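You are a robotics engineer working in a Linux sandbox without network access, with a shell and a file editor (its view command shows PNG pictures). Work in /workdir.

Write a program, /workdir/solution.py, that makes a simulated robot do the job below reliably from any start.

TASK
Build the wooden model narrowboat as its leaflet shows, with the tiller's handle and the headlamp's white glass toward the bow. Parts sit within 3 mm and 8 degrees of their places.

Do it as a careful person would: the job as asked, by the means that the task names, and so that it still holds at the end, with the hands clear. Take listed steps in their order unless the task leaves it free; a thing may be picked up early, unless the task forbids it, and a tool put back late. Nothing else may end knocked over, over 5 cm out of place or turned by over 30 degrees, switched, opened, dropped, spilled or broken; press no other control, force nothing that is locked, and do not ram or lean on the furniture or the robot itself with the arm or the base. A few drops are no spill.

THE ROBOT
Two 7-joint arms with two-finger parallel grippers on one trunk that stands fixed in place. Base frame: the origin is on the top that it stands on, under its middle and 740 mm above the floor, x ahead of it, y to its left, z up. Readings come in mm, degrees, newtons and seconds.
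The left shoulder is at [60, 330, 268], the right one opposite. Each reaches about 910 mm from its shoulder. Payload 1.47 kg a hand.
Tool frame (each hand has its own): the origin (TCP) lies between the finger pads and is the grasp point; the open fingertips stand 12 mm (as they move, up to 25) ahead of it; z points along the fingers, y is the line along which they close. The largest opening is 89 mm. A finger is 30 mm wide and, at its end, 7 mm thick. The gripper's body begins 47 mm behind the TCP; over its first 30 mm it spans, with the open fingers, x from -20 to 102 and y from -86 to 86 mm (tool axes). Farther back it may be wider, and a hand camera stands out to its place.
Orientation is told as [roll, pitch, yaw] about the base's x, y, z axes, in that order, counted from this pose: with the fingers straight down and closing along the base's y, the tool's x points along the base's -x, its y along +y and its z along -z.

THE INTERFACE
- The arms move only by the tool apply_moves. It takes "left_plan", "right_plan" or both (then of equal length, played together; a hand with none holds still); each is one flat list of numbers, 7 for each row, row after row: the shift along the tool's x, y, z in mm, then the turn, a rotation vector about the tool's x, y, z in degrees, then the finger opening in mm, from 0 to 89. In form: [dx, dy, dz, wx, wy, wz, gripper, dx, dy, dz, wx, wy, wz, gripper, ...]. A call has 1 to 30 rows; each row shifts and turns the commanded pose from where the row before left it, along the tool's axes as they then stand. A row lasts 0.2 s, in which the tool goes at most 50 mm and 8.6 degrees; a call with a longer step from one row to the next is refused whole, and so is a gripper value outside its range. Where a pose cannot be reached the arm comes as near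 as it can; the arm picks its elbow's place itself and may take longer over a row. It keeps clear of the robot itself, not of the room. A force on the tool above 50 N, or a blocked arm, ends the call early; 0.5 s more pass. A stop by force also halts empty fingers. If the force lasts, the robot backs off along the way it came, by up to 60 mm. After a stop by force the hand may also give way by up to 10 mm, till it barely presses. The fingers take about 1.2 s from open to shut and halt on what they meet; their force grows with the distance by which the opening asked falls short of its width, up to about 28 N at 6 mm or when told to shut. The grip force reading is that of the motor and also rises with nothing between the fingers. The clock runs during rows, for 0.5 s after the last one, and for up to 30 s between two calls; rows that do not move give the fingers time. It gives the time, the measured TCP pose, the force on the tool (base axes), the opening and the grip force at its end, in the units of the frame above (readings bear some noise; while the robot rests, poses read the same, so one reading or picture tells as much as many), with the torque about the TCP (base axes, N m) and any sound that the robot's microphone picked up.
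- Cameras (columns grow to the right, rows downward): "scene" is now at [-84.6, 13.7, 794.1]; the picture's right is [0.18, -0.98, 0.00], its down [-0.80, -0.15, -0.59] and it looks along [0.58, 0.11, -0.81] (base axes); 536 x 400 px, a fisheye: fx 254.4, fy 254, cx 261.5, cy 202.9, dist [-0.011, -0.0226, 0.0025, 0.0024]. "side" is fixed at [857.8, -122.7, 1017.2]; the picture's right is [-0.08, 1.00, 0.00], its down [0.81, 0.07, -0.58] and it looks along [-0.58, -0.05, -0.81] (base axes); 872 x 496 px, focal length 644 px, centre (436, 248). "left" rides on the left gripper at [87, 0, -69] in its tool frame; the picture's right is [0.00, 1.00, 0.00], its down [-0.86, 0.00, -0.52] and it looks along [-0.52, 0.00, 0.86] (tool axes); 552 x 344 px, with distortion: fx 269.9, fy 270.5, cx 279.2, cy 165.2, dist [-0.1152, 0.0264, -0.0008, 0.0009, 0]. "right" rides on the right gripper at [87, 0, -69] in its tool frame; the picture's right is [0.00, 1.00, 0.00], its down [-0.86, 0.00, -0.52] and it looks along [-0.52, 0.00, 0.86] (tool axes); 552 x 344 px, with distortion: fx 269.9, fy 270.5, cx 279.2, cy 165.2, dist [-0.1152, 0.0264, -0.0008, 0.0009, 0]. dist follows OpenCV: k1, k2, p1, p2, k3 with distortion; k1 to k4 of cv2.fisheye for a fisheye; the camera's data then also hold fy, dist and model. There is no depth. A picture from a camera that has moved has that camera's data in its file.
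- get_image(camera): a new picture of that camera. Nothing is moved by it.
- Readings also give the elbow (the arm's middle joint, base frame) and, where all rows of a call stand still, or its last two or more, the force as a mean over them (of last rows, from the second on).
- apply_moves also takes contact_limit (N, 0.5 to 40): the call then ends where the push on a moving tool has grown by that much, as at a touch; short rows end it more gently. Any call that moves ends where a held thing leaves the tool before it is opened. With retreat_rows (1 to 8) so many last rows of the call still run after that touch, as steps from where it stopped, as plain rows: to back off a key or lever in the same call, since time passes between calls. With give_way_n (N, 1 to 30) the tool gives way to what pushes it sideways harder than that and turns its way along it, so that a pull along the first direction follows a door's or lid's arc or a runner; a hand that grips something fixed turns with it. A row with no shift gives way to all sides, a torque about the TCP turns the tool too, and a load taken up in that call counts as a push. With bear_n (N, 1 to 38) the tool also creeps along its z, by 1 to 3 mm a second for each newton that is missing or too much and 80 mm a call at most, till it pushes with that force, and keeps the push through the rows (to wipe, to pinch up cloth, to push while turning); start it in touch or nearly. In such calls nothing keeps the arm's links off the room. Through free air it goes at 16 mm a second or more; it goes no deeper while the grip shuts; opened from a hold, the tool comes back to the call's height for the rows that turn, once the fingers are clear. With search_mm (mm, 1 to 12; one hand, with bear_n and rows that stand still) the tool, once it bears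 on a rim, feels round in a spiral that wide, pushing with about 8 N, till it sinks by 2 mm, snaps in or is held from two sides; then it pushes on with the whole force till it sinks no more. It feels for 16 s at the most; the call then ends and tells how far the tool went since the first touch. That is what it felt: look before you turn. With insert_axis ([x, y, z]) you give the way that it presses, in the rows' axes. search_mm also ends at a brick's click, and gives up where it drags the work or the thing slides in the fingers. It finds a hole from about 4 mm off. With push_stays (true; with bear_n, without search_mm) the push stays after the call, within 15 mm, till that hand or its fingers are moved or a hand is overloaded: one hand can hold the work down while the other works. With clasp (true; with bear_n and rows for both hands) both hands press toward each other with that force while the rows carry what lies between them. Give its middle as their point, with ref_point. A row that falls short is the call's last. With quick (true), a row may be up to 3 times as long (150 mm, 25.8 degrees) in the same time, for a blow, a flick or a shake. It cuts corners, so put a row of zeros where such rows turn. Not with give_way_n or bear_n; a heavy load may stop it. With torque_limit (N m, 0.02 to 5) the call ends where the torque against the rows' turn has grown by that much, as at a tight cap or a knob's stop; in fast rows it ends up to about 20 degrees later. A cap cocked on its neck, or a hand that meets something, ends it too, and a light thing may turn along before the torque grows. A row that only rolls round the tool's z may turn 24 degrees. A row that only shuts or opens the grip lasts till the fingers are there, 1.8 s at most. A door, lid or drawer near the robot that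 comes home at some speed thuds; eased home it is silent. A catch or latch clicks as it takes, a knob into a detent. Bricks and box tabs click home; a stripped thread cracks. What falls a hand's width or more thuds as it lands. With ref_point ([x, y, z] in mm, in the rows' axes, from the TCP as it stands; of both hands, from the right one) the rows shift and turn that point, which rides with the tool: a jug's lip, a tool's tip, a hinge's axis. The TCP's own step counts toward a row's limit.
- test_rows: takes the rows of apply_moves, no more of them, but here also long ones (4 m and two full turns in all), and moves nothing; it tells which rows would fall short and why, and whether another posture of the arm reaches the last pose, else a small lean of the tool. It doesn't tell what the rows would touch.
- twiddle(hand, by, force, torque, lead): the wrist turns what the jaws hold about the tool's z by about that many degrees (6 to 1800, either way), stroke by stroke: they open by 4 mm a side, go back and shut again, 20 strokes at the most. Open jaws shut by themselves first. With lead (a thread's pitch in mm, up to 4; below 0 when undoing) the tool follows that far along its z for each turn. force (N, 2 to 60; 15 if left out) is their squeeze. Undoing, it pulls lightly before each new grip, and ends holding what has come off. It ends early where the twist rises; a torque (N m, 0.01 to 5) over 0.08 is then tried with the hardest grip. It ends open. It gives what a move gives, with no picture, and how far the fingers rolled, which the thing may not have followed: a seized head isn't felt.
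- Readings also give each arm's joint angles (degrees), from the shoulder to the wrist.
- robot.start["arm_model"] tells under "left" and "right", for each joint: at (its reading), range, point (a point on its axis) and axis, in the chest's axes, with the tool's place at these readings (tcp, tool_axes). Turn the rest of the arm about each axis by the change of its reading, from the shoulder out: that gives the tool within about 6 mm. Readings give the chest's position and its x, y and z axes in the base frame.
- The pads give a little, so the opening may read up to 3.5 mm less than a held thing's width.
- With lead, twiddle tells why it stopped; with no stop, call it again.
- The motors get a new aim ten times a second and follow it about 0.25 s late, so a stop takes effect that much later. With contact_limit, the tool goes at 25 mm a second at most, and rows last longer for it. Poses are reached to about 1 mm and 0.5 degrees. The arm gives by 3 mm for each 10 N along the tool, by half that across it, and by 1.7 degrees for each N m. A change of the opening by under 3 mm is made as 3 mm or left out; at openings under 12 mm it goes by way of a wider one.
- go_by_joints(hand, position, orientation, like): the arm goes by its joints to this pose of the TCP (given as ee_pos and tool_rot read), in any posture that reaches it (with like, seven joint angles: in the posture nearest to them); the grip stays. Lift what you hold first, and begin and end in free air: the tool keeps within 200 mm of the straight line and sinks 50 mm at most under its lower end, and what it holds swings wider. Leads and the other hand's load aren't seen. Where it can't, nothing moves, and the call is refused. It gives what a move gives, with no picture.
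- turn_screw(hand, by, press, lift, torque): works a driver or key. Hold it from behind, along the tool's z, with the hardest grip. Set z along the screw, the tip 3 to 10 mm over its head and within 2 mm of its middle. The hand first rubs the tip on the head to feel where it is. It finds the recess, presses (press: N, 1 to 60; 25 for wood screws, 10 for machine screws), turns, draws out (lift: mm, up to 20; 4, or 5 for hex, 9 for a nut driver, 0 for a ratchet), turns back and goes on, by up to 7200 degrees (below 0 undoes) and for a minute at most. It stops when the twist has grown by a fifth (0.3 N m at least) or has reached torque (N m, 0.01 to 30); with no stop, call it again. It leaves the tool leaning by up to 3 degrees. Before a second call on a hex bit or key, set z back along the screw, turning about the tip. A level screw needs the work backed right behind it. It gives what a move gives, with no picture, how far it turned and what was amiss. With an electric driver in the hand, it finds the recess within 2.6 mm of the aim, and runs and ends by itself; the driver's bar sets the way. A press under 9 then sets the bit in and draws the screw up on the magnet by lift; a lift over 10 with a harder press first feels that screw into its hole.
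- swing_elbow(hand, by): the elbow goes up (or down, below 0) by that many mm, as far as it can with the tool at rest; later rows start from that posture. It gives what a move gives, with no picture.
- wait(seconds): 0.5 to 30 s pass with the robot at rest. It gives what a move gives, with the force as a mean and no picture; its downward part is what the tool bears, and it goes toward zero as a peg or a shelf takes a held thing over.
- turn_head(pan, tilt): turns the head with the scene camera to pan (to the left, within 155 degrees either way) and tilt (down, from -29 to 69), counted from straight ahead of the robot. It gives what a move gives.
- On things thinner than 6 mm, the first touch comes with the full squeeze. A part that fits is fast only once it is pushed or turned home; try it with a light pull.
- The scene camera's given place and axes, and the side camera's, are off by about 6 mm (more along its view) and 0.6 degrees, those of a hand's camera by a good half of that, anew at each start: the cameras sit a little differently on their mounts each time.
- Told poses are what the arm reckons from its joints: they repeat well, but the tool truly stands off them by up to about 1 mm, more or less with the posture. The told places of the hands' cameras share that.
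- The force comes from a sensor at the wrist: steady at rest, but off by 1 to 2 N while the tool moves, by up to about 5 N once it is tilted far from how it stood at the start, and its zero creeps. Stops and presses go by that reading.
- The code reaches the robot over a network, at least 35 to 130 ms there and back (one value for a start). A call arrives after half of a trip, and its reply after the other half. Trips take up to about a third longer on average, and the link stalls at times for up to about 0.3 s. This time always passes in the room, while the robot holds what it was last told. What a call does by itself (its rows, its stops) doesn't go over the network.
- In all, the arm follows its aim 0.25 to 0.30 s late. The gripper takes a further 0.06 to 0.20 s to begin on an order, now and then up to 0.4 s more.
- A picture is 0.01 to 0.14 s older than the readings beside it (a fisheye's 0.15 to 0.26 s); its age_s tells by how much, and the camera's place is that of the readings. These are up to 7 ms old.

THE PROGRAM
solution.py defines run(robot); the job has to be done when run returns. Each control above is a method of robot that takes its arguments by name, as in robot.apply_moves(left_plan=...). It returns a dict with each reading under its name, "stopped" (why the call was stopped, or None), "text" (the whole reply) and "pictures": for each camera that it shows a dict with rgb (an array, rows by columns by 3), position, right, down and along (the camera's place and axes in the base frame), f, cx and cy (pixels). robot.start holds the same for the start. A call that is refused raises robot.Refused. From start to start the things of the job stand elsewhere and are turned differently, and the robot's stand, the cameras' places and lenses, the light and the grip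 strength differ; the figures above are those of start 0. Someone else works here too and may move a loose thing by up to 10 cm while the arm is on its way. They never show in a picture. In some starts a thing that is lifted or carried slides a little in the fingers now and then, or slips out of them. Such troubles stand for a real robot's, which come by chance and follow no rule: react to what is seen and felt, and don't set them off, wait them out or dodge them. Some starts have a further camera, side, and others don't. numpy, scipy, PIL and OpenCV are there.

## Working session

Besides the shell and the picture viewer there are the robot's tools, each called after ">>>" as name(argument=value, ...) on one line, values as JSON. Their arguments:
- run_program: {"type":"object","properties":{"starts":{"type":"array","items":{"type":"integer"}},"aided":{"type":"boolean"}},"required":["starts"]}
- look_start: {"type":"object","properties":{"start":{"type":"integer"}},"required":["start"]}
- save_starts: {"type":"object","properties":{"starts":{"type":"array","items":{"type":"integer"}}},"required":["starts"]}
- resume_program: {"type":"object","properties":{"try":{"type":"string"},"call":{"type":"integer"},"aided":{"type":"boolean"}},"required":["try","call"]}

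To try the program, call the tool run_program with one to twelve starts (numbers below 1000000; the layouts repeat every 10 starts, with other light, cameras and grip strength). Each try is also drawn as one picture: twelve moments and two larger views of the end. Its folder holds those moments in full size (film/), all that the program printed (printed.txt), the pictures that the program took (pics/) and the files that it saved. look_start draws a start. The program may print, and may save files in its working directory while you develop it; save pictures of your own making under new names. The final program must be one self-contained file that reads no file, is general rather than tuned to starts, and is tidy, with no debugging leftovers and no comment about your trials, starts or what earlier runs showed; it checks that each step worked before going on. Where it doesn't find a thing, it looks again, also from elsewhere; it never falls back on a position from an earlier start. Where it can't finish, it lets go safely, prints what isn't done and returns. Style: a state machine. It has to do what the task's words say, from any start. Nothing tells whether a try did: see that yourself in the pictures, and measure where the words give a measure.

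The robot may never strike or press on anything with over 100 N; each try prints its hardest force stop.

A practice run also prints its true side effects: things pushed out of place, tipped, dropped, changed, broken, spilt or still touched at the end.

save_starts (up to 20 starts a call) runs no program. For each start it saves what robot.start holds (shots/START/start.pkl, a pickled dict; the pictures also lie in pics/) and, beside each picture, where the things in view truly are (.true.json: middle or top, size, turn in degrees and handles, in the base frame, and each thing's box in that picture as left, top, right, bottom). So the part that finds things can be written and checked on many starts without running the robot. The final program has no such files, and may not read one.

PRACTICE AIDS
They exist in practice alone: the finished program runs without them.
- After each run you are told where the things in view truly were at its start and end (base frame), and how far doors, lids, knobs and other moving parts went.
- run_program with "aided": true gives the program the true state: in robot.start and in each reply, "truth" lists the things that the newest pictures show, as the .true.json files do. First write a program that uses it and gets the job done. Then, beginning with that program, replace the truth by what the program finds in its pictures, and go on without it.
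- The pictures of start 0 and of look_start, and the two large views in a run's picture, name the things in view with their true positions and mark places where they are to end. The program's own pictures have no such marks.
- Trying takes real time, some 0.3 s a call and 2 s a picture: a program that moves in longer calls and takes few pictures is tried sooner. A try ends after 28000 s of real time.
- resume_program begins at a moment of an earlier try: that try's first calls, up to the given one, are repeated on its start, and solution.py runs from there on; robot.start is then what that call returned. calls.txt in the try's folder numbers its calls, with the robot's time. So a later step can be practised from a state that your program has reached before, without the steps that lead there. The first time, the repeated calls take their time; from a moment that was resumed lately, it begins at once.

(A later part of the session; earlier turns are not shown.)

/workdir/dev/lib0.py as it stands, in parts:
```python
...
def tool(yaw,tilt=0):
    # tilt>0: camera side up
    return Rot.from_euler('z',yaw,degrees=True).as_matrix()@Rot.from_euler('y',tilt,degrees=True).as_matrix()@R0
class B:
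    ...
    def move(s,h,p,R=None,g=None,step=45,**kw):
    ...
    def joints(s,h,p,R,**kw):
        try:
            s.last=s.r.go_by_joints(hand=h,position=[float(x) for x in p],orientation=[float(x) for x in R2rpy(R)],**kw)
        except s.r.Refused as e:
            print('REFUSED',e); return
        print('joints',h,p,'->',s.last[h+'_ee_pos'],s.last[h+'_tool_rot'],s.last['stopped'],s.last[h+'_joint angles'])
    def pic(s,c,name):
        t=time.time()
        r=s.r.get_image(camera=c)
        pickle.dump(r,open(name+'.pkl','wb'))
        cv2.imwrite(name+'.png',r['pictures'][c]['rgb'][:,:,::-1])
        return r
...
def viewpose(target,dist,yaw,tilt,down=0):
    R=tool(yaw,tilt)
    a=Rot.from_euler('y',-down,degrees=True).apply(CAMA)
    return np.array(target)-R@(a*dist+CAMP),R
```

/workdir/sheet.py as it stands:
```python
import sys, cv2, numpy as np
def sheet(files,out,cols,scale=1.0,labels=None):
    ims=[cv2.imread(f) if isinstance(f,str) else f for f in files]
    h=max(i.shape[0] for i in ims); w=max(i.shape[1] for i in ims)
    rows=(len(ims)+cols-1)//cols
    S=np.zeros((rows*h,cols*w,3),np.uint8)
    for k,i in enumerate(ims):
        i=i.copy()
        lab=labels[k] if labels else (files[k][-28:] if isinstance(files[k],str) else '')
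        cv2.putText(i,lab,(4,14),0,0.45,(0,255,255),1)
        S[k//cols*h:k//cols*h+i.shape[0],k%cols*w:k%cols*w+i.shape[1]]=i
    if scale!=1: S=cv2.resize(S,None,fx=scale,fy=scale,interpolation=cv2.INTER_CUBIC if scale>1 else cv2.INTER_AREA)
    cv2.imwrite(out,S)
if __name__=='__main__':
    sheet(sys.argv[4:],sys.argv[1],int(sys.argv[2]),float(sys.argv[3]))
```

```bash
cd /workdir/runs/004_start0; head -50 printed.txt | cut -c1-900; grep -n "move right" printed.txt | head -10| cut -c1-200
```

```text
move left [300.   0. 200.] -> [299.3, 0.5, 199.7] [0.0, -0.2, 0.0] None [29.7, -11.0, 23.3, 132.6, 5.0, 57.4, -130.1] [-0.2, -0.3, 0.2] [] 0.5
[0, 0, 0] 2.5 [299.9, 0.3, 199.9] [0.0, -0.1, 0.0]
[0, 0, 0] 3.3 [299.9, 0.3, 199.9] [0.0, -0.1, 0.0]
[0.3, 0, 0] 4.2 [299.9, 0.3, 199.9] [0.0, -0.1, 0.0]
[0.3, 0, 0] 5.2 [299.0, 0.0, 199.9] [0.0, -0.1, 0.0]
[0.3, 0, 0] 6.1 [299.1, 0.0, 199.9] [0.0, -0.1, 0.0]
[0.3, 0, 0] 6.9 [299.1, 0.0, 199.9] [0.0, -0.1, 0.0]
[0, -0.5, 0] 7.8 [299.1, 0.0, 199.9] [0.0, -0.1, 0.0]
[0, -0.5, 0] 8.6 [299.0, -1.1, 199.7] [0.0, -0.1, 0.0]
[0, -0.5, 0] 9.5 [299.0, -1.0, 199.7] [0.0, -0.1, 0.0]
[0, -0.5, 0] 10.3 [298.4, -2.1, 199.8] [0.0, -0.1, 0.0]
[0, 0, 0.5] 11.2 [298.4, -2.0, 199.8] [0.0, -0.1, 0.0]
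[0, 0, 0.5] 12.0 [298.5, -1.6, 198.6] [0.0, 0.0, 0.0]
[0, 0, 0.5] 12.9 [298.5, -1.7, 198.7] [0.0, -0.1, 0.0]
[0, 0, 0.5] 13.7 [298.5, -1.7, 198.7] [0.0, -0.1, 0.0]
[20, 0, 0] 14.6 [278.8, -1.3, 197.8] [0.0, -0.1, 0.0]
[0, 0, 0] 15.4 [279.2, -1.5, 198.0] [0.0, -0.1, 0.0]
[-20, 0, 0] 16.2 [298.8, -1.9, 198.2] [0.0, 0.0, 0.0]
[0, 0, 0] 17.1 [298.5, -1.7, 198.2] [0.0, -0.1, 0.0]
[0, 45, 0] 18.4 [298.3, 133.6, 197.7] [-0.2, -0.1, 0.0]
[0, 0, 0] 19.3 [298.5, 133.1, 197.8] [0.0, -0.1, 0.0]
[0, -45, 0] 21.3 [299.4, -0.8, 198.0] [0.0, 0.0, 0.0]
[0, 0, 0] 22.9 [298.7, -2.1, 198.1] [0.0, -0.1, 0.0]
{'stopped': None, 'text': 'left hand would fall short: row 3 (row 3: joint 1 at its end (1 is at the shoulder); short by 472.0 mm and 0.0 degrees; no clear posture reaches the last pose from here)', 'left hand would fall short': 'row 3 (row 3: joint 1 at its end (1 is at the shoulder); short by 472.0 mm and 0.0 degrees; no clear posture reaches the last pose from here)', 'truth': [{'name': 'model hull', 'centre': [210.0, -70.0, 26.0], 'size': [420.0, 100.0, 51.0], 'yaw': -77.0, 'tilt': 0, 'foot_top_z': [0.0, 51.0]}, {'name': 'red cabin', 'centre': [381.0, 282.0, 21.0], 'size': [70.0, 56.0, 42.0], 'yaw': 128.0, 'tilt': 0, 'foot_top_z': [0.0, 42.0]}, {'name': 'blue cabin', 'centre': [366.0, 375.0, 17.0], 'size': [50.0, 56.0, 34.0], 'yaw': -8.0, 'tilt': 0, 'foot_top_z': [0.0, 34.0]}, {'name': 'green cabin', 'centre': [193.0, 228.0, 21.0], 'size': [119.0, 56.0, 42.0], 'yaw': 97.0, 'tilt': 0,
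{'stopped': None, 'text': 'every row is in reach', 'every row is in reach': '', 'truth': [{'name': 'model hull', 'centre': [210.0, -70.0, 26.0], 'size': [420.0, 100.0, 51.0], 'yaw': -77.0, 'tilt': 0, 'foot_top_z': [0.0, 51.0]}, {'name': 'red cabin', 'centre': [381.0, 282.0, 21.0], 'size': [70.0, 56.0, 42.0], 'yaw': 128.0, 'tilt': 0, 'foot_top_z': [0.0, 42.0]}, {'name': 'blue cabin', 'centre': [366.0, 375.0, 17.0], 'size': [50.0, 56.0, 34.0], 'yaw': -8.0, 'tilt': 0, 'foot_top_z': [0.0, 34.0]}, {'name': 'green cabin', 'centre': [193.0, 228.0, 21.0], 'size': [119.0, 56.0, 42.0], 'yaw': 97.0, 'tilt': 0, 'foot_top_z': [0.0, 42.0]}, {'name': 'cabin roof', 'centre': [368.0, -77.0, 21.0], 'size': [245.0, 58.0, 17.0], 'yaw': -82.0, 'tilt': 0, 'foot_top_z': [12.0, 29.0]}, {'name': 'model chimney', 'centre': [424.0, -538.0, 7.0], 'size': [14.0, 14.0, 44.0], 'yaw': 30.0, 'tilt': 90, 'foot_top_z': [-
{'stopped': None, 'text': 'every row is in reach', 'every row is in reach': '', 'truth': [{'name': 'model hull', 'centre': [210.0, -70.0, 26.0], 'size': [420.0, 100.0, 51.0], 'yaw': -77.0, 'tilt': 0, 'foot_top_z': [0.0, 51.0]}, {'name': 'red cabin', 'centre': [381.0, 282.0, 21.0], 'size': [70.0, 56.0, 42.0], 'yaw': 128.0, 'tilt': 0, 'foot_top_z': [0.0, 42.0]}, {'name': 'blue cabin', 'centre': [366.0, 375.0, 17.0], 'size': [50.0, 56.0, 34.0], 'yaw': -8.0, 'tilt': 0, 'foot_top_z': [0.0, 34.0]}, {'name': 'green cabin', 'centre': [193.0, 228.0, 21.0], 'size': [119.0, 56.0, 42.0], 'yaw': 97.0, 'tilt': 0, 'foot_top_z': [0.0, 42.0]}, {'name': 'cabin roof', 'centre': [368.0, -77.0, 21.0], 'size': [245.0, 58.0, 17.0], 'yaw': -82.0, 'tilt': 0, 'foot_top_z': [12.0, 29.0]}, {'name': 'model chimney', 'centre': [424.0, -538.0, 7.0], 'size': [14.0, 14.0, 44.0], 'yaw': 30.0, 'tilt': 90, 'foot_top_z': [-
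move left [193.50748529  20.         189.31220701] -> [193.6, 21.1, 189.1] [-0.1, -0.1, 0.0] None [37.5, -26.5, 27.4, 146.3, 13.9, 58.3, -125.0] [0.1, -0.2, 0.6] [] 0.4
move left [252.64667059  20.         144.27809001] -> [253.3, 18.9, 144.5] [0.1, 25.2, -0.1] None [31.8, -0.1, 15.7, 131.3, 19.7, 67.7, -143.2] [-0.9, -1.1, 0.2] [] 0.5
move left [227.94933885  57.94933885 149.35651871] -> [227.2, 58.7, 148.8] [-0.1, 20.1, 45.2] None [29.9, -24.7, 16.7, 154.9, 34.1, 54.0, -111.3] [0.0, -1.4, 0.6] [] 0.5
move left [190.          73.66846968 149.35651871] -> [190.1, 73.3, 149.3] [-0.2, 19.7, 90.0] None [31.0, -50.9, 30.3, 170.7, 48.1, 48.8, -66.0] [0.0, -1.5, 0.3] [] 0.6
move left [190.          29.37899877 136.4376565 ] -> [189.8, 28.7, 137.4] [0.1, -9.8, 90.0] None [9.3, -24.1, 57.9, 144.3, 18.5, 59.6, -37.7] [0.4, 0.5, 0.2] [] 0.5
move left [172.1185838   37.8814162  133.40467475] -> [172.0, 38.5, 133.3] [0.0, 0.2, 135.1] None [12.0, -40.4, 56.8, 153.8, 39.6, 58.0, -7.2] [0.2, -0.5, 1.0] [] 0.6
move left [164.7118587   20.         133.40467475] -> [164.7, 19.6, 133.1] [-0.2, 0.1, 179.9] None [3.6, -46.0, 65.5, 149.9, 46.9, 63.3, 34.4] [0.1, -0.1, 0.1] [] 0.6
move left [ 214.7118587  -200.          133.40467475] -> [214.3, -199.3, 132.7] [-0.4, -0.1, 179.9] None [-50.5, -45.8, 109.2, 102.1, 46.8, 68.2, 43.9] [0.0, 0.3, 0.0] [] 0.6
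move left [ 197.07657653 -157.07657653  114.3409226 ] -> [196.3, -157.2, 115.2] [0.6, 25.2, 135.1] None [-23.7, -33.9, 104.5, 135.2, 48.2, 21.3, 1.0] [0.5, -0.6, 0.5] [] 0.7
move left [ 240.         -139.29711238  114.3409226 ] -> [240.3, -140.3, 114.5] [-0.3, 25.0, 89.8] None [-57.2, -11.3, 127.2, 136.1, 53.4, 20.3, -65.8] [0.4, -1.7, 0.7] [] 0.6
move left [ 257.8814162  -182.1185838   133.40467475] -> [258.5, -181.0, 132.5] [0.6, 0.1, 44.8] None [-67.6, -30.7, 129.0, 104.7, 28.1, 58.6, -85.2] [-0.5, -0.1, 0.1] [] 0.6
move left [ 300.70288762 -200.          114.3409226 ] -> [300.9, -200.7, 115.5] [-0.4, 24.8, 0.0] None [-100.5, -42.9, 148.2, 80.1, 41.0, 82.1, -141.0] [-0.3, -0.7, -0.6] [] 0.6
move left [ 225.13479115 -200.          135.71538324] -> [240.3, -200.2, 131.6] [-0.2, -14.8, 0.0] None [-60.2, -29.7, 130.3, 108.6, 10.8, 47.5, -112.1] [0.1, -0.1, 0.3] [] 0.7
move left [431.94252591 -77.         140.23620162] -> [431.2, -75.9, 139.6] [0.0, 25.0, 0.1] None [-113.3, -41.6, 142.2, 79.8, 36.8, 90.2, -156.0] [-0.4, -0.6, -0.2] [] 0.6
move left [361.79999877 -77.         138.0756565 ] -> [362.1, -77.1, 138.3] [0.2, -10.2, 0.3] None [-70.8, -16.6, 124.9, 122.4, 7.4, 42.6, -128.9] [0.2, 0.3, 0.4] [] 0.6
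move left [389.66880526 -55.33119474 152.6887959 ] -> [389.8, -55.9, 152.5] [0.0, 10.2, 44.6] None [-84.0, -20.0, 125.0, 114.1, 31.5, 58.8, -110.5] [-0.3, -0.6, 0.1] [] 0.8
move left [377.24154383 -24.58860048 145.35162491] -> [376.4, -24.8, 145.2] [0.0, 20.1, 80.4] None [-71.1, -3.9, 113.9, 133.2, 33.5, 38.7, -81.7] [0.2, -1.6, 0.6] [] 0.7
move left [308.92999133 -26.35550254 225.33204972] -> [309.1, -25.7, 225.8] [-0.1, 19.7, 79.9] None [-81.6, 22.4, 133.3, 137.9, -2.3, 44.2, -46.6] [-0.4, -1.5, 0.5] [] 0.5
move left [351.42577046 -77.         225.33204972] -> [351.5, -77.3, 224.7] [-0.2, 20.4, -0.5] None [-85.6, -28.0, 121.0, 93.7, 35.2, 90.4, -151.3] [-0.7, -0.2, 0.2] [] 0.9
move left [401.57390865 282.          85.49119493] -> [400.8, 282.0, 86.3] [-0.3, -0.1, 0.3] None [-103.0, 26.2, 107.8, 151.4, -37.3, 43.4, -144.2] [0.3, -0.1, 0.6] [] 0.9
move left [378.83189908 279.83189908  88.57828379] -> [378.7, 280.1, 88.7] [-0.1, -20.2, 44.9] None [-124.6, 23.0, 137.7, 161.9, -57.7, 39.4, -73.8] [0.5, 0.8, 0.5] [] 0.6
move left [381.         323.73245802  74.50490141] -> [381.0, 323.3, 74.1] [-0.1, 19.9, 90.0] None [-117.8, 30.9, 102.3, 156.6, -18.2, 36.6, -87.1] [0.2, -1.5, 0.8] [] 0.7
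move left [193.         267.54293667  94.38482738] -> [265.9, 289.1, 87.3] [-0.3, 19.7, 90.0] None [-168.9, 45.6, 155.7, 179.0, 3.5, 45.9, -98.6] [-0.2, -1.4, 0.6] [] 1.0
move left [195.55237258 226.52638701 104.1906185 ] -> [251.7, 275.2, 92.1] [3.2, 13.3, 103.8] None [-173.8, 52.1, 175.4, 181.2, 13.0, 50.7, -81.5] [0.2, -1.1, 0.6] [] 0.4
61:move right [ 300. -450.  200.] -> [298.9, -450.4, 200.0] [0.0, 0.1, -0.1] None [-50.6, -43.4, 21.3, 155.6, 15.7, 66.6, 139.0] [0.1, -0.2, 0.6] [] 1.1
62:move right [ 238.43187821 -200.          154.32159324] -> [238.8, -200.4, 155.0] [-0.4, -0.1, -0.1] None [-18.6, -74.8, 49.2, 164.5, 46.8, 85.1, 173.3] [0.3, 0.2, 0.8] [] 0.7
63:move right [ 267.96107867 -227.96107867  118.38482738] -> [257.2, -216.8, 131.4] [2.1, 12.5, -27.0] None [-50.0, -79.4, 60.1, 159.2, 59.4, 102.8, 175.2] [0.7, 0.2, 0.2] [] 0.6
64:move right [ 240.         -239.54293667  118.38482738] -> [257.0, -216.9, 131.4] [2.1, 12.5, -27.0] None [-50.0, -79.3, 60.0, 159.3, 59.4, 102.7, 175.2] [0.8, 0.1, 0.2] [] 0.4
65:move right [ 231.71476163 -208.28523837  127.42335425] -> [257.0, -216.9, 131.4] [2.1, 12.5, -27.0] None [-50.0, -79.3, 60.0, 159.3, 59.4, 102.7, 175.2] [0.6, 0.2, 0.2] [] 0.3
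66:move right [ 373.91604291 -110.55154662  144.08464228] -> [257.0, -216.9, 131.4] [2.1, 12.5, -27.0] None [-50.0, -79.3, 60.0, 159.3, 59.4, 102.7, 175.2] [0.6, 0.1, 0.3] [] 0.3
67:move right [380.00447461 -77.         148.11556066] -> [257.0, -216.9, 131.4] [2.1, 12.5, -27.0] None [-50.0, -79.3, 60.0, 159.3, 59.4, 102.7, 175.2] [0.8, 0.1, 0.1] [] 0.3
68:move right [315.15363993 -86.31823911 136.95356746] -> [315.9, -85.9, 137.8] [0.0, -19.8, 9.8] None [-27.0, -90.8, 73.2, 155.2, 79.5, 78.3, 167.0] [-0.3, -0.1, 0.1] [] 0.7
69:move right [ 389.80699015 -241.           72.00797815] -> [390.3, -241.7, 71.2] [0.4, -10.1, 0.0] None [-58.5, -60.1, 82.6, 155.9, 77.2, 57.7, 144.6] [-0.1, -0.1, 0.3] [] 0.7
70:move right [ 374.38562329 -239.93586833   73.79558693] -> [383.8, -240.7, 72.6] [-2.1, -16.0, -22.8] None [-51.6, -69.8, 85.6, 157.4, 77.2, 56.9, 175.4] [-0.3, 0.5, 0.0] [] 0.5
```

```bash
cd /workdir; cat > dev/cal0.py <<'E'
import pickle,glob,sys,numpy as np,cv2
from scipy.spatial.transform import Rotation as Rot
from scipy.optimize import least_squares
def load(f):
    r=pickle.load(open(f,'rb')); return list(r['pictures'].values())[0]
def camRt(p,off=None):
    R=np.array([p['right'],p['down'],p['along']]).T; U,_,V=np.linalg.svd(R); R=U@V; t=np.array(p['position'],float)
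    if off is not None: t=t+R@off[:3]; R=R@Rot.from_rotvec(off[3:],degrees=True).as_matrix()
    return R,t
def Kmat(p): return np.array([[p['f'],0,p['cx']],[0,p['fy'],p['cy']],[0,0,1]])
def und(p,uv): return cv2.undistortPointsIter(np.array(uv,float).reshape(-1,1,2),Kmat(p),np.array(p['dist'],float),None,None,(3,30,1e-7)).reshape(-1,2)
def proj(p,X,off=None):
    R,t=camRt(p,off); return cv2.projectPoints(((np.array(X,float).reshape(-1,3)-t)@R),np.zeros(3),np.zeros(3),Kmat(p),np.array(p['dist'],float))[0].reshape(-1,2)
def ortho(p,c,yaw,z,W,H,s,off=None):
    u,v=np.meshgrid((np.arange(int(W*s))-W*s/2)/s,(np.arange(int(H*s))-H*s/2)/s)
    a=np.radians(yaw); X=np.stack([c[0]+u*np.cos(a)+v*np.sin(a),c[1]+u*np.sin(a)-v*np.cos(a),0*u+z],-1).reshape(-1,3)
    R,t=camRt(p,off); C=(X-t)@R; bad=(C[:,2]<10)|(np.hypot(C[:,0],C[:,1])>1.7*C[:,2])
    uv=proj(p,X,off); uv[bad]=-10; uv=uv.reshape(u.shape+(2,)).astype('f4')
    return cv2.remap(p['rgb'],uv[...,0],uv[...,1],cv2.INTER_CUBIC)
def calib(P,x0=np.zeros(6),verbose=True):
    sift=cv2.SIFT_create(contrastThreshold=0.02); F=[]
    for p in P:
        g=cv2.cvtColor(p['rgb'],cv2.COLOR_RGB2GRAY); m=np.ones_like(g); m[200:]=0
        k,d=sift.detectAndCompute(g,m); F.append((und(p,[q.pt for q in k]),d))
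    M=[]
    for i in range(len(P)):
        for j in range(i):
            m=cv2.BFMatcher().knnMatch(F[i][1],F[j][1],k=2); m=[a for a,b in m if a.distance<0.7*b.distance]
            if len(m)>2 and np.linalg.norm(P[i]['position']-P[j]['position'])>30: M.append((i,j,F[i][0][[a.queryIdx for a in m]],F[j][0][[a.trainIdx for a in m]]))
    def res(o):
        C=[camRt(p,o) for p in P]; out=[]
        for i,j,a,b in M:
            ra=np.c_[a,np.ones(len(a))]@C[i][0].T; rb=np.c_[b,np.ones(len(a))]@C[j][0].T; t=C[i][1]-C[j][1]
            na=np.cross(t,ra); nb=np.cross(t,rb)
            out.append(270*(na*rb).sum(1)/np.sqrt((na**2).sum(1)+(nb**2).sum(1)))
        return np.concatenate(out)
    r=least_squares(res,x0,loss='cauchy',f_scale=2); r=least_squares(res,r.x,loss='cauchy',f_scale=.5)
    if verbose: print(r.x.round(2),len(r.fun),np.median(abs(r.fun)))
    return r.x
if __name__=='__main__':
    P=[load(f'runs/004_start0/L{k}.pkl') for k in range(30)]
    o=calib(P); calib(P[::2]); calib(P[1::2]); np.save('dev/offL0.npy',o)
    ims=[ortho(P[k],(210,-70),-77,43,440,110,3,o) for k in (0,3,9,12,18)]
    cv2.imwrite('v/a.png',np.vstack(ims)[:,:,::-1])
E
python3 dev/cal0.py
```

```text
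[-0.27  1.81 -1.65 -0.16  0.33 -0.13] 6861 17.055140847004072
[-0.24  0.47 -1.71 -0.48  0.26 -0.11] 1997 17.94687750974325
[-0.73  2.8  -1.77  0.06  0.43 -0.17] 1312 17.133300354151867
```

View /workdir/v/a.png

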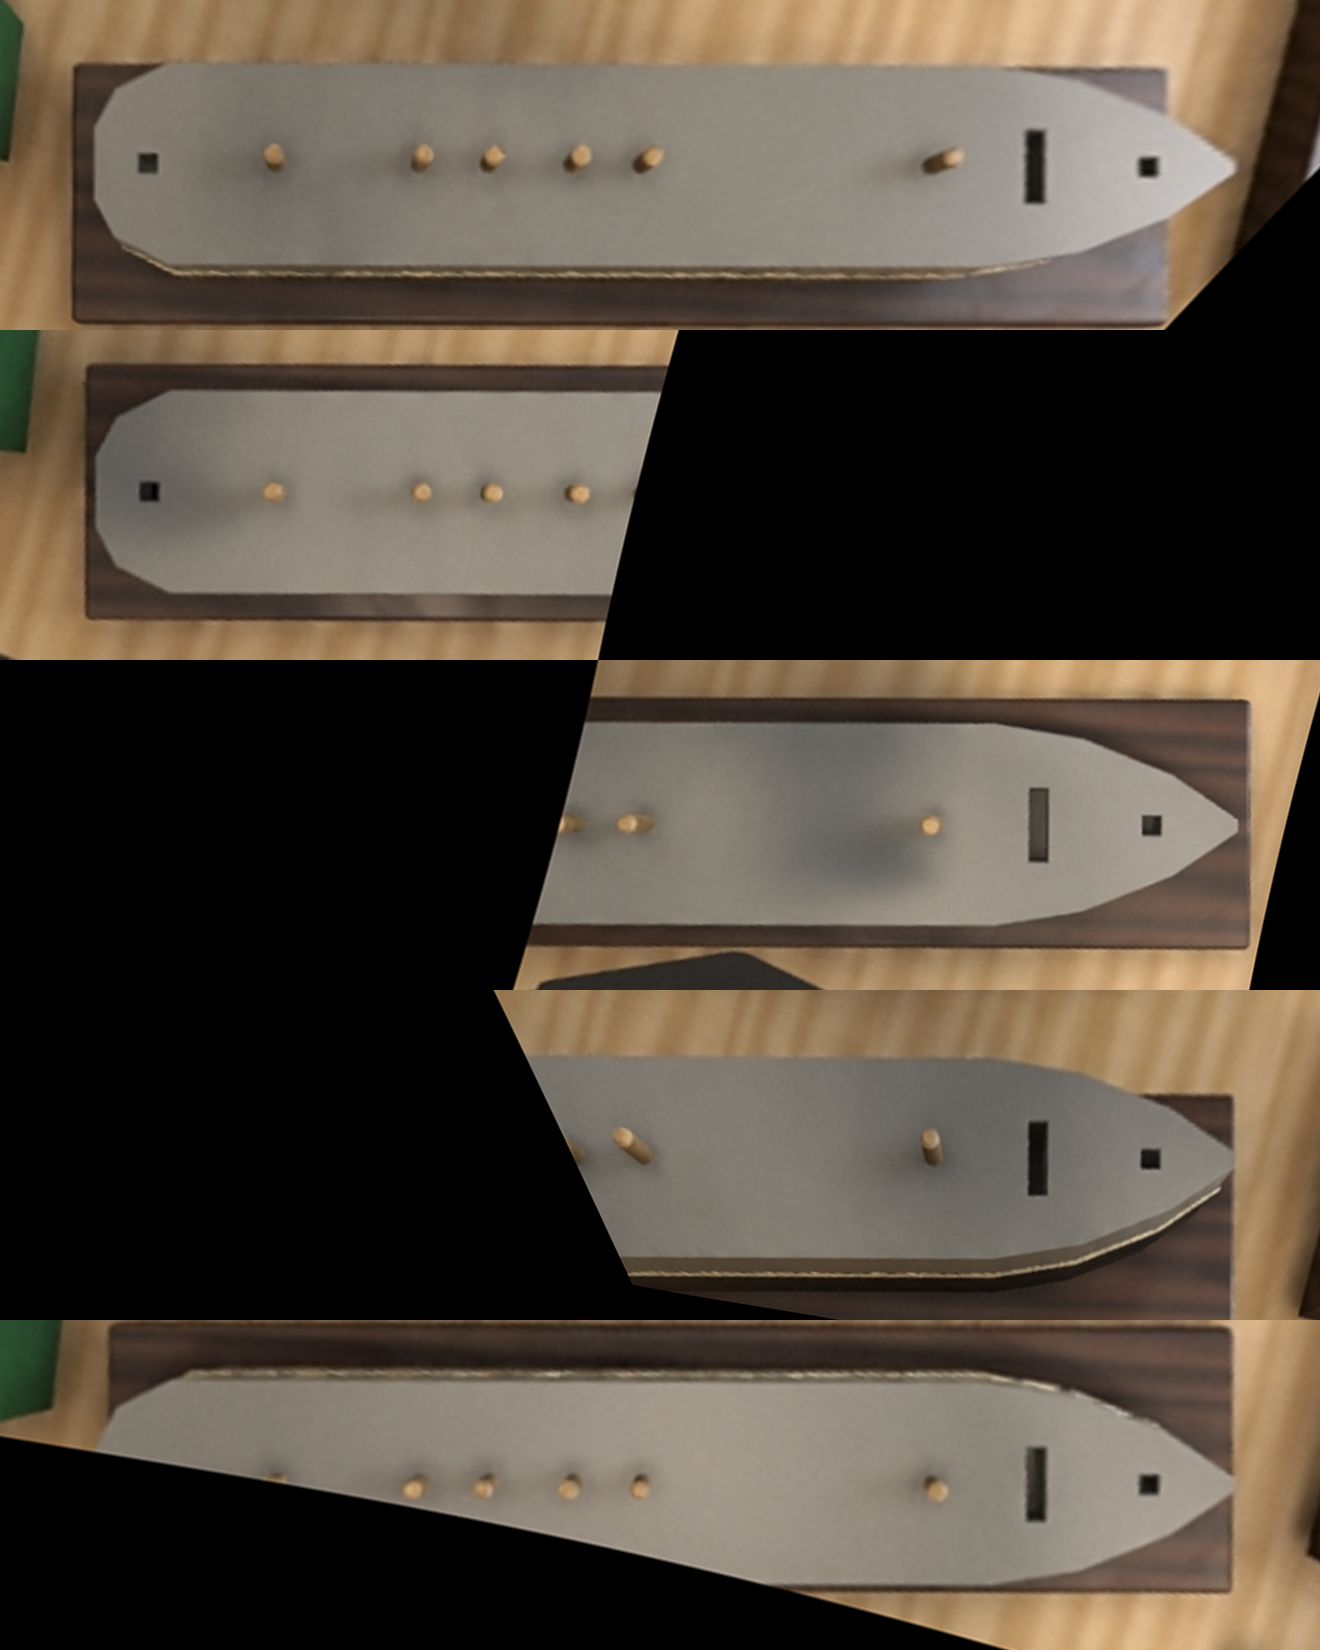

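```bash
cd /workdir
cat > dev/kin0.py <<'E'
class Kin:
    def __init__(s,start,h):
        m=start['arm_model'][h]; c=np.array(start['chest position'])
        s.at=np.array(m['at']); s.lim=np.array(m['range']); s.pt=np.array(m['point'])+c; s.ax=np.array(m['axis']); s.ax/=np.linalg.norm(s.ax,axis=1)[:,None]
        s.tcp=np.array(m['tcp'])+c; s.R=np.array(m['tool_axes']).T
        s.K=np.array([np.cross(np.eye(3),a) for a in s.ax]); s.K2=s.K@s.K
    def fk(s,q):
        q=np.atleast_2d(q); a=np.radians(q-s.at); n=len(q)
        R=np.tile(np.eye(3),(n,1,1)); t=np.zeros((n,3)); P=np.empty((n,7,3)); A=np.empty((n,7,3))
        for j in range(7):
            P[:,j]=R@s.pt[j]+t; A[:,j]=R@s.ax[j]
            R=R@(np.eye(3)+np.sin(a[:,j,None,None])*s.K[j]+(1-np.cos(a[:,j,None,None]))*s.K2[j]); t=P[:,j]-R@s.pt[j]
        return R@s.tcp+t,R@s.R,P,A
    def ik(s,p,R,q,it=40,pref=None):
        q=np.array(np.atleast_2d(q),float)
        for i in range(it):
            t,M,P,A=s.fk(q)
            e=np.c_[(p-t)/200,Rot.from_matrix(R@M.transpose(0,2,1)).as_rotvec()]
            J=np.concatenate([np.cross(A,t[:,None]-P)/200,A],2).transpose(0,2,1)
            Ji=J.transpose(0,2,1)@np.linalg.inv(J@J.transpose(0,2,1)+1e-3*np.eye(6))
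            d=(Ji@e[...,None])[...,0]
            if pref is not None and i<it-8:
                g=np.radians(-q*np.array([0,0,1,0,0,0,0]))*.3; d+=g-(Ji@(J@g[...,None]))[...,0]
            d*=np.minimum(1,.5/(abs(d).max(1,keepdims=True)+1e-9))
            q=np.clip(q+np.degrees(d),s.lim[:,0]+3,s.lim[:,1]-3)
        return q,np.linalg.norm(e,axis=1)<3e-3
    def best(s,p,R,flip=None,near=None):
        rng=np.random.default_rng(0); q=rng.uniform([-170,-60,-40,40,-170,-80,-170],[170,60,40,170,170,120,170],(60,7))
        q,ok=s.ik(np.array(p,float),R,q,pref=1)
        if flip is not None: ok&=(q[:,5]<0)==flip
        q=q[ok]
        if not len(q): return None
        c=abs(q[:,2])+.3*abs(q[:,4])+(0 if near is None else .2*abs(q-near).sum(1))
        return q[c.argmin()]
def goto(b,K,h,p,R,flip=None):
    q=K[h].best(p,R,flip,np.array(b.last[h+'_joint angles']))
    if q is None: print('NO IK',p); return False
    t=b.last['time']; t0=time.time(); l=b.last
    b.joints(h,p,R,like=[float(x) for x in q])
    print('    like',q.round(1),'dt',round(b.last['time']-t,1),round(time.time()-t0,1),'fkerr',(K[h].fk(b.last[h+'_joint angles'])[0][0]-b.last[h+'_ee_pos']).round(1))
    return b.last is not l
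E
cat > dev/t3.py <<'E'
def run(robot):
    b=B(robot); K={h:Kin(robot.start,h) for h in('left','right')}
    b.move('left',[350,200,330])
    goto(b,K,'left',[200,600,300],tool(0))
    k=0
    goto(b,K,'right',[300,-450,250],tool(0))
    for tgt,d,yaw,tilt in [((375,-241,12),130,0,-10),((375,-241,12),130,60,-25),((381,-346,6),130,60,20),((381,-346,6),130,120,25),((381,-346,6),130,0,25),((424,-538,7),130,0,25),((424,-538,7),130,-60,0),
                           ((257,-500,32),150,-90,-25),((257,-500,32),150,150,-15),((257,-500,32),150,90,-15),((171,-315,18),150,180,-10),((171,-315,18),150,120,-10),((150,-480,10),150,160,10),((150,-480,10),150,100,10),((290,-423,16),280,90,20)]:
        p,R=viewpose(tgt,d,yaw,tilt,-5)
        if goto(b,K,'right',p+[0,0,130],R):
            b.move('right',p,R); robot.wait(seconds=0.5); b.pic('right',f'R{k}'); b.move('right',p+[0,0,130],R)
        k+=1
    for p,yaw,flip in [((171,-315,150),0,True),((171,-315,150),180,True),((171,-315,150),90,True),((45,-476,150),0,True),((45,-476,150),90,True),((45,-476,150),-90,True)]:
        if goto(b,K,'right',p,tool(yaw),flip):
            print(robot.test_rows(right_plan=[0,0,30,0,0,0,89]*4)['text'])
            b.pic('side',f'S{k}');k+=1
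    goto(b,K,'right',[300,-450,250],tool(0))
    # gripper portraits
    goto(b,K,'left',[300,0,200],tool(0))
    p,R=viewpose((300,0,215),260,90,-50); goto(b,K,'right',p,R)
    for yaw,g in ((0,30),(90,89),(90,56),(90,14),(45,14)):
        b.move('left',[300,0,200],tool(yaw),g); b.move('left',[300,0,200],tool(yaw),g); b.last=robot.wait(seconds=1); print(b.last['left_opening'])
        b.pic('right',f'G{yaw}_{g}');b.pic('left',f'H{yaw}_{g}')
E
cat dev/lib0.py dev/kin0.py dev/t3.py > solution.py
```

```text
(no output)
```

>>> run_program(starts=[0])

```text
start 0: the program ran to its end; ended at 131 s after 99 calls; force stops 0; side effects: none; picture: runs/005_start0/film.png
truly, at the start (base frame, mm): model hull middle [210.0, -70.0, 26.0], turned -77.0 degrees; red cabin middle [381.0, 282.0, 21.0], turned 128.0 degrees; blue cabin middle [366.0, 375.0, 17.0], turned -8.0 degrees; green cabin middle [193.0, 228.0, 21.0], turned 97.0 degrees; cabin roof middle [368.0, -77.0, 21.0], turned -82.0 degrees; model chimney middle [424.0, -538.0, 7.0], turned 30.0 degrees; model water can middle [137.0, -500.0, 10.0], turned 63.0 degrees; mushroom vent middle [375.0, -241.0, 12.0], turned -156.0 degrees; mushroom vent middle [515.0, -353.0, 12.0], turned 147.0 degrees; model life ring middle [177.0, -457.0, 5.0], turned 163.0 degrees; model tiller middle [381.0, -346.0, 6.0], turned 152.0 degrees; bow board middle [257.0, -500.0, 32.0], turned -91.0 degrees; model headlamp middle [171.0, -315.0, 18.0], turned -96.0 degrees; model boat leaflet middle [535.0, -63.0, 133.0], turned -91.0 degrees; roof rest middle [368.0, -77.0, 6.0], turned -82.0 degrees; black relay middle [620.0, -370.0, 26.0], turned 0.0 degrees
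truly, at the end (base frame, mm): model hull middle [210.0, -70.0, 26.0], turned -77.0 degrees; red cabin middle [381.0, 282.0, 21.0], turned 128.0 degrees; blue cabin middle [366.0, 375.0, 17.0], turned -8.0 degrees; green cabin middle [193.0, 228.0, 21.0], turned 97.0 degrees; cabin roof middle [368.0, -77.0, 21.0], turned -82.0 degrees; model chimney middle [514.0, -554.0, 7.0], turned 175.0 degrees; model water can middle [137.0, -500.0, 10.0], turned 63.0 degrees; mushroom vent middle [375.0, -241.0, 12.0], turned -156.0 degrees; mushroom vent middle [515.0, -353.0, 12.0], turned 147.0 degrees; model life ring middle [177.0, -457.0, 5.0], turned 163.0 degrees; model tiller middle [381.0, -346.0, 6.0], turned 152.0 degrees; bow board middle [257.0, -500.0, 32.0], turned -91.0 degrees; model headlamp middle [171.0, -315.0, 18.0], turned -96.0 degrees; roof rest middle [368.0, -77.0, 6.0], turned -82.0 degrees; model boat leaflet middle [535.0, -63.0, 133.0], turned -91.0 degrees; peg board middle [294.0, -423.0, 8.0], turned -91.0 degrees
ound no way there; nothing moved
    like [-76.7 -29.4 -12.7 157.3 172.  -51.8 -82.9] dt 0.0 0.3 fkerr [ 0.2 -0.   0.5]
REFUSED it found no way there; nothing moved
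    like [ 160.5  -82.6   49.5  167.1 -131.   -91.1   80.3] dt 0.0 0.1 fkerr [ 0.2 -0.   0.5]
REFUSED it found no way there; nothing moved
    like [ -5.  -67.2 -47.9 164.5 135.6 -77.9  73.4] dt 0.0 0.1 fkerr [ 0.2 -0.   0.5]
joints right [300, -450, 250] -> [299.8, -450.6, 250.1] [0.0, -0.1, -0.4] None [-28.0, -42.2, 1.1, 148.8, 0.8, 73.3, 152.9]
    like [-26.2 -42.3  -0.3 148.8  -0.2  73.4 153.6] dt 3.5 0.6 fkerr [0.7 0.2 0. ]
joints left [300, 0, 200] -> [300.7, 0.1, 200.3] [0.1, -0.1, 0.0] None [48.3, -9.8, 5.5, 132.3, 0.9, 57.6, -126.9]
    like [  54.    -9.9    0.   132.4    0.    57.5 -126. ] dt 6.5 1.8 fkerr [-0.4  0.2 -0.5]
joints right [ 300.         -148.22031995  276.68856858] -> [299.9, -148.1, 276.9] [-0.2, -50.0, 90.4] None [2.0, -47.3, 0.1, 158.9, 52.6, 74.9, 74.0]
    like [ 1.90e+00 -4.74e+01  1.00e-01  1.59e+02  5.26e+01  7.49e+01  7.43e+01] dt 2.4 0.9 fkerr [0.1 0.4 0.1]
move left [300.   0. 200.] -> [299.5, 0.2, 199.8] [0.1, 0.1, -0.1] None [53.1, -9.8, 0.8, 132.4, 0.2, 57.6, -126.3] [-0.1, 0.0, 0.3] [] 0.4
move left [300.   0. 200.] -> [299.5, 0.1, 199.9] [0.0, 0.1, -0.1] None [53.1, -9.9, 0.8, 132.4, 0.3, 57.6, -126.3] [0.0, 0.0, 0.4] [] 0.3
29.7
move left [300.   0. 200.] -> [300.3, 0.3, 199.7] [-0.2, 0.2, 90.5] None [44.6, -10.2, 9.0, 132.7, 1.8, 57.1, -37.0] [0.1, -0.2, 0.7] [] 1.0
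move left [300.   0. 200.] -> [299.1, -0.1, 200.9] [-0.2, 0.2, 89.8] None [44.7, -10.4, 9.0, 132.7, 1.8, 57.2, -37.6] [0.1, -0.2, 0.8] [] 0.3
88.8
move left [300.   0. 200.] -> [300.7, -0.3, 199.3] [0.3, 0.0, 89.9] None [44.6, -9.7, 8.9, 132.2, 2.1, 57.6, -37.9] [0.3, -0.1, 0.6] [] 0.4
move left [300.   0. 200.] -> [299.2, -0.4, 200.4] [-0.2, -0.1, 89.9] None [44.7, -10.1, 9.1, 132.4, 1.7, 57.5, -37.3] [0.1, 0.1, 0.6] [] 0.2
56.0
move left [300.   0. 200.] -> [300.1, 0.9, 199.7] [0.3, 0.0, 90.3] None [44.5, -10.0, 8.9, 132.3, 2.1, 57.7, -37.6] [0.0, -0.2, 0.1] [] 0.4
move left [300.   0. 200.] -> [300.6, -0.2, 200.0] [-0.2, -0.1, 89.8] None [44.6, -9.9, 9.1, 132.4, 1.6, 57.4, -37.5] [0.3, 0.0, 0.5] [] 0.3
13.2
move left [300.   0. 200.] -> [300.2, -0.4, 199.9] [0.0, 0.1, 45.1] None [47.7, -9.9, 6.0, 132.4, 1.3, 57.4, -82.0] [0.1, -0.2, 0.5] [] 0.7
move left [300.   0. 200.] -> [299.6, 0.7, 199.6] [0.0, 0.1, 45.0] None [47.7, -10.0, 6.0, 132.6, 1.4, 57.4, -82.1] [0.2, 0.1, 0.5] [] 0.3
13.2
```

```bash
cd /workdir/runs/005_start0; grep -v "^move" printed.txt | cut -c1-170 | sed 's/\([0-9]\.[0-9]\)[0-9]*/\1/g; s/  */ /g' | head -48;  python3 - <<'E'
import sys,glob; sys.path.insert(0,'/workdir')
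from sheet import *
fs=sorted(glob.glob('G*.png'))+['H90_14.png']
sheet([cv2.imread(f)[::-1,::-1] for f in fs],'/workdir/v/a.png',3,1.1,fs)
E
```

```text
joints left [200, 600, 300] -> [200.0, 599.7, 299.6] [-0.1, -0.1, 0.0] None [-62.9, -34.6, 0.2, 136.1, 0.2, 78.5, 117.2]
 like [-6.2e+01 -3.4e+01 -1.0e-01 1.3e+02 -0.0e+00 7.8e+01
 1.1e+02] dt 6.3 1.6 fkerr [0. 0.1 0.3]
joints right [300, -450, 250] -> [299.5, -449.8, 249.7] [0.0, -0.1, 0.2] None [-27.9, -42.5, 1.0, 149.0, 0.8, 73.3, 152.4]
 like [-26.2 -42.3 -0.3 148.8 -0.2 73.4 153.6] dt 1.7 0.9 fkerr [ 0.3 -0.1 0.3]
joints right [ 395.7 -241. 193.9] -> [395.3, -240.6, 193.6] [-0.1, -9.9, 0.3] None [18.0, -29.2, -1.6, 152.7, -5.0, 47.0, -160.7]
 like [ 16.1 -29.2 0.2 152.8 -3.7 46.9 -161.5] dt 7.0 2.1 fkerr [ 0.5 -0. 0.8]
joints right [ 378.2 -235.3 197.5] -> [378.4, -235.2, 197.2] [-0.1, -25.0, 59.9] None [4.7, -37.2, 1.9, 160.2, 30.0, 45.5, 107.3]
 like [ 6.9 -37.2 -0.4 160.3 28.3 45. 108.4] dt 6.2 2.1 fkerr [0. 0.2 0.3]
joints right [ 402.9 -307.9 170.6] -> [403.5, -308.4, 171.0] [-0.1, 19.8, 59.9] None [10.4, -9.6, 2.1, 136.4, -15.3, 67.7, 140.2]
 like [ 1.2e+01 -9.6e+00 1.0e-01 1.3e+02 -1.5e+01 6.7e+01
 1.4e+02] dt 1.8 0.6 fkerr [-0.3 -0.3 -0.4]
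joints right [ 357.6 -305.4 166.6] -> [357.7, -305.0, 166.6] [0.0, 25.1, 120.1] None [19.5, -34.5, 0.6, 161.4, -31.2, 52.7, 99.1]
 like [ 20. -34.4 0. 161.4 -31.4 52.9 99.2] dt 1.8 0.6 fkerr [ 0.3 -0.1 0.6]
NO IK [ 427.7 -346. 166.6]
joints right [ 470.7 -538. 167.6] -> [470.9, -538.2, 167.8] [0.2, 24.9, -0.3] None [-21.5, 20.2, -0.9, 99.6, -8.7, 83.7, 160.7]
 like [-2.2e+01 2.0e+01 -1.0e-01 9.9e+01 -9.2e+00 8.3e+01
 1.6e+02] dt 2.2 0.7 fkerr [-0.2 0.1 0.1]
joints right [ 438.7 -563.4 184.5] -> [438.7, -564.0, 184.4] [-0.1, 0.2, -60.0] None [-32.2, -1.6, 0.5, 126.3, 0.0, 55.5, -151.7]
 like [ -31.7 -1.8 -0. 126.5 0. 55.3 -151.7] dt 7.0 1.9 fkerr [ 0.2 0. -0.3]
joints right [ 257. -490.9 230.0] -> [256.8, -491.2, 230.0] [0.1, -24.9, -90.0] None [-19.5, -58.1, -0.3, 164.1, -25.7, 67.2, -101.1]
 like [ -19.6 -58. 0. 164.1 -25.6 67.3 -101. ] dt 2.0 0.5 fkerr [ 0.1 -0.2 -0. ]
joints right [ 254.4 -498.5 230.5] -> [254.0, -498.5, 230.6] [-0.3, -14.9, 149.9] None [-39.1, -29.8, 0.0, 142.3, -2.0, 82.2, -8.4]
 like [-3.8e+01 -2.9e+01 1.0e-01 1.4e+02 -2.3e+00 8.2e+01
 -8.3e+00] dt 2.8 1.0 fkerr [0.3 0.1 0.5]
joints right [ 257. -497.0 230.5] -> [257.2, -497.5, 230.6] [0.1, -15.1, 90.0] None [-49.4, -33.2, 0.3, 145.3, 10.1, 79.6, 37.9]
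 like [-48.9 -33.4 -0.2 145.5 9.8 79.5 38.2] dt 1.7 0.6 fkerr [0.4 0.3 0.4]
joints right [ 162.1 -315. 216.0] -> [162.1, -315.2, 216.0] [-0.1, -10.1, 179.9] None [6.2, -75.6, -0.5, 165.1, 0.8, 100.5, 6.2]
 like [ 6.6 -75.7 -0.5 165.1 0.7 100.5 6.6] dt 2.1 0.6 fkerr [-0. 0. 0.1]
REFUSED it found no way there; nothing moved
 like [ -9.1 -81.6 1.1 167. 9. 100.8 52.2] dt 0.0 0.1 fkerr [-0.2 -0.1 -0.1]
REFUSED it found no way there; nothing moved
 like [-79.2 -85.5 -1. 172.7 7.6 87.6 -59.3] dt 0.0 0.1 fkerr [-0.2 -0.1 -0.1]
joints right [ 144.5 -448.8 200.9] -> [144.5, -449.3, 201.0] [-0.1, 9.9, 99.8] None [-46.0, -92.0, 0.4, 174.2, -5.1, 89.6, 33.9]
 like [-46. -92.3 0.7 174.3 -4.9 89.7 33.7] dt 2.3 0.5 fkerr [-0.3 -0.1 0.2]
joints right [ 290. -395.4 329.7] -> [289.5, -395.5, 329.9] [0.0, 19.9, 90.1] None [4.5, -50.0, 0.1, 141.7, -19.8, 89.9, 94.8]
 like [ 4.7 -49.8 -0. 141.6 -19.9 89.9 95. ] dt 2.6 0.6 fkerr [-0. 0.1 -0.1]
REFUSED it found no way there; nothing moved
 like [ -12.3 -38.6 11.1 163.2 -171.6 -55.2 -8.4] dt 0.0 0.1 fkerr [ 0.2 -0. 0.5]
REFUSED it found no way there; nothing moved
 like [ -11.7 -38.5 10.8 163.1 -171.8 -55.2 172. ] dt 0.0 0.1 fkerr [ 0.2 -0. 0.5]
REFUSED it found no way there; nothing moved
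 like [ 40.4 -40.9 -17.8 163.7 166.1 -56.6 -55.5] dt 0.0 0.1 fkerr [ 0.2 -0. 0.5]
REFUSED it found no way there; nothing moved
 like [-76.7 -29.4 -12.7 157.3 172. -51.8 -82.9] dt 0.0 0.3 fkerr [ 0.2 -0. 0.5]
REFUSED it found no way there; nothing moved
 like [ 160.5 -82.6 49.5 167.1 -131. -91.1 80.3] dt 0.0 0.1 fkerr [ 0.2 -0. 0.5]
REFUSED it found no way there; nothing moved
```

View /workdir/v/a.png

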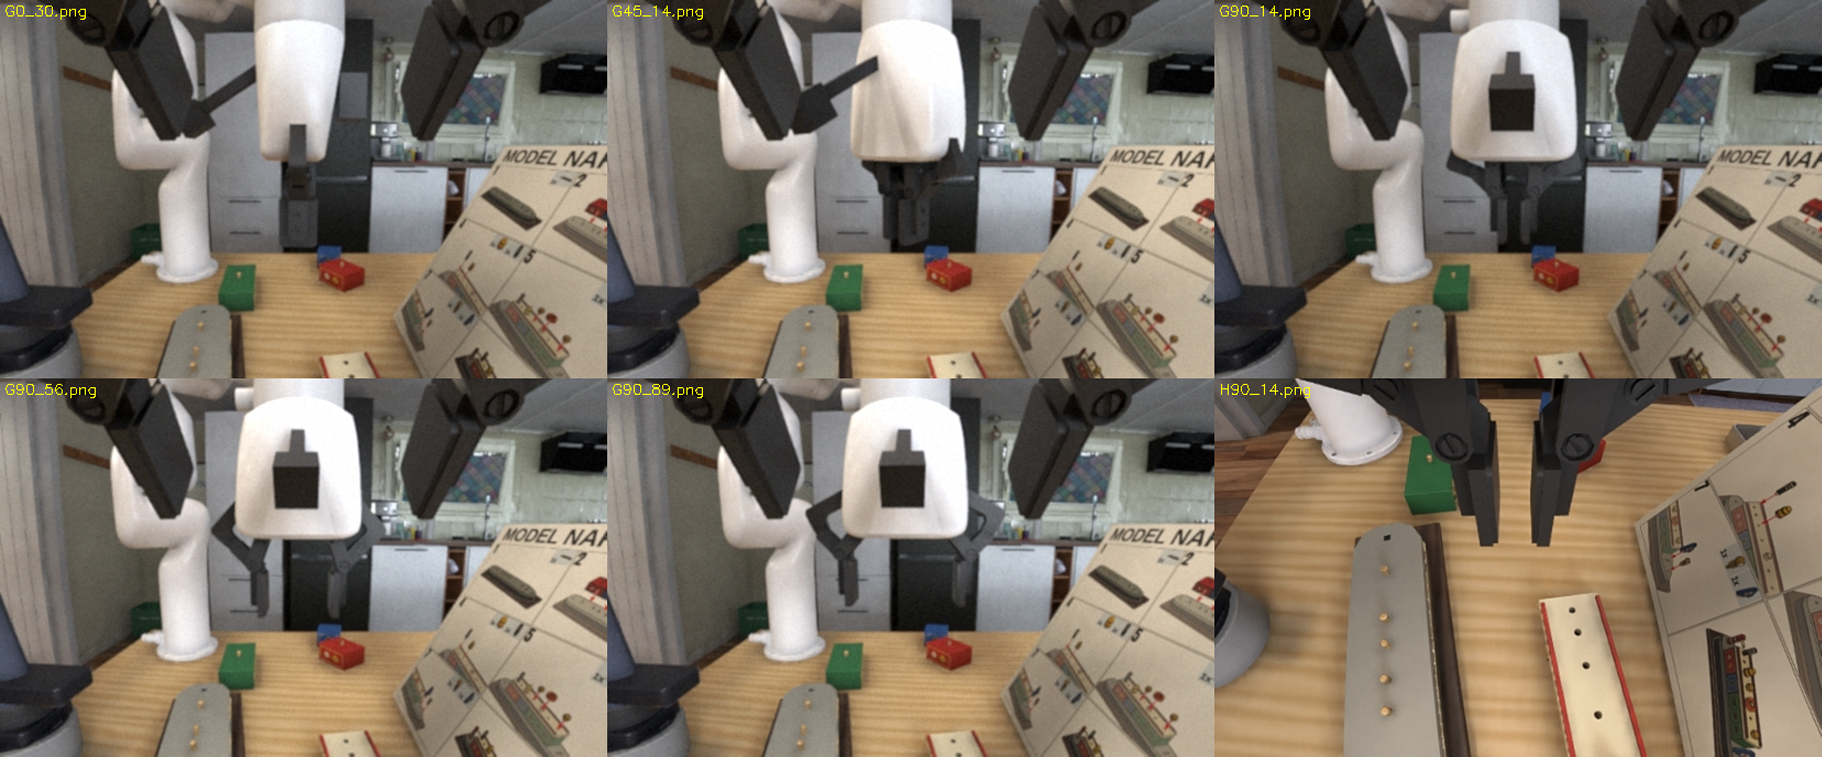

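```bash
cd /workdir; cat > dev/m1.py <<'E'
import sys; sys.path[:0]=['/workdir','/workdir/dev']
from cal0 import *; from sheet import sheet
def plane(p,o,U,V,ur,vr,s,grid=10,off=None):
    u,v=np.meshgrid(np.arange(ur[0],ur[1],1/s),np.arange(vr[1],vr[0],-1/s))
    X=np.array(o)+u[...,None]*U+v[...,None]*V
    uv=proj(p,X.reshape(-1,3),off).reshape(u.shape+(2,)).astype('f4')
    im=cv2.remap(p['rgb'],uv[...,0],uv[...,1],cv2.INTER_CUBIC); im=((im/255.)**.6*255).astype('u1')[:,:,::-1].copy()
    for a in range(ur[0],ur[1],grid):
        for b in range(vr[0],vr[1],grid):
            cv2.circle(im,(int((a-ur[0])*s),int((vr[1]-b)*s)),1,(0,0,255) if a*b else (0,255,0),-1)
    return im
if __name__=='__main__':
    ims=[plane(load(f'runs/005_start0/{n}.pkl'),(300,0,200),np.array([1,0,0]),np.array([0,0,1]),(-110,100),(-40,190),2.6) for n in ('G0_30','G90_14','G90_56')]
    sheet(ims,'v/a.png',3)
    import glob
    ims=[]
    for k in (0,1,2,3,5,6,7,8,9,10,13):
        im=cv2.imread(f'runs/005_start0/R{k}.png')[::-1,::-1]
        ims.append(cv2.resize(im[100:290,140:400],None,fx=1.8,fy=1.8,interpolation=cv2.INTER_CUBIC))
    ims.append(cv2.resize(cv2.imread('runs/005_start0/R14.png')[::-1,::-1],None,fx=.84,fy=.84))
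    sheet(ims,'v/b.png',4)
E
python3 dev/m1.py
```

```text
(no output)
```

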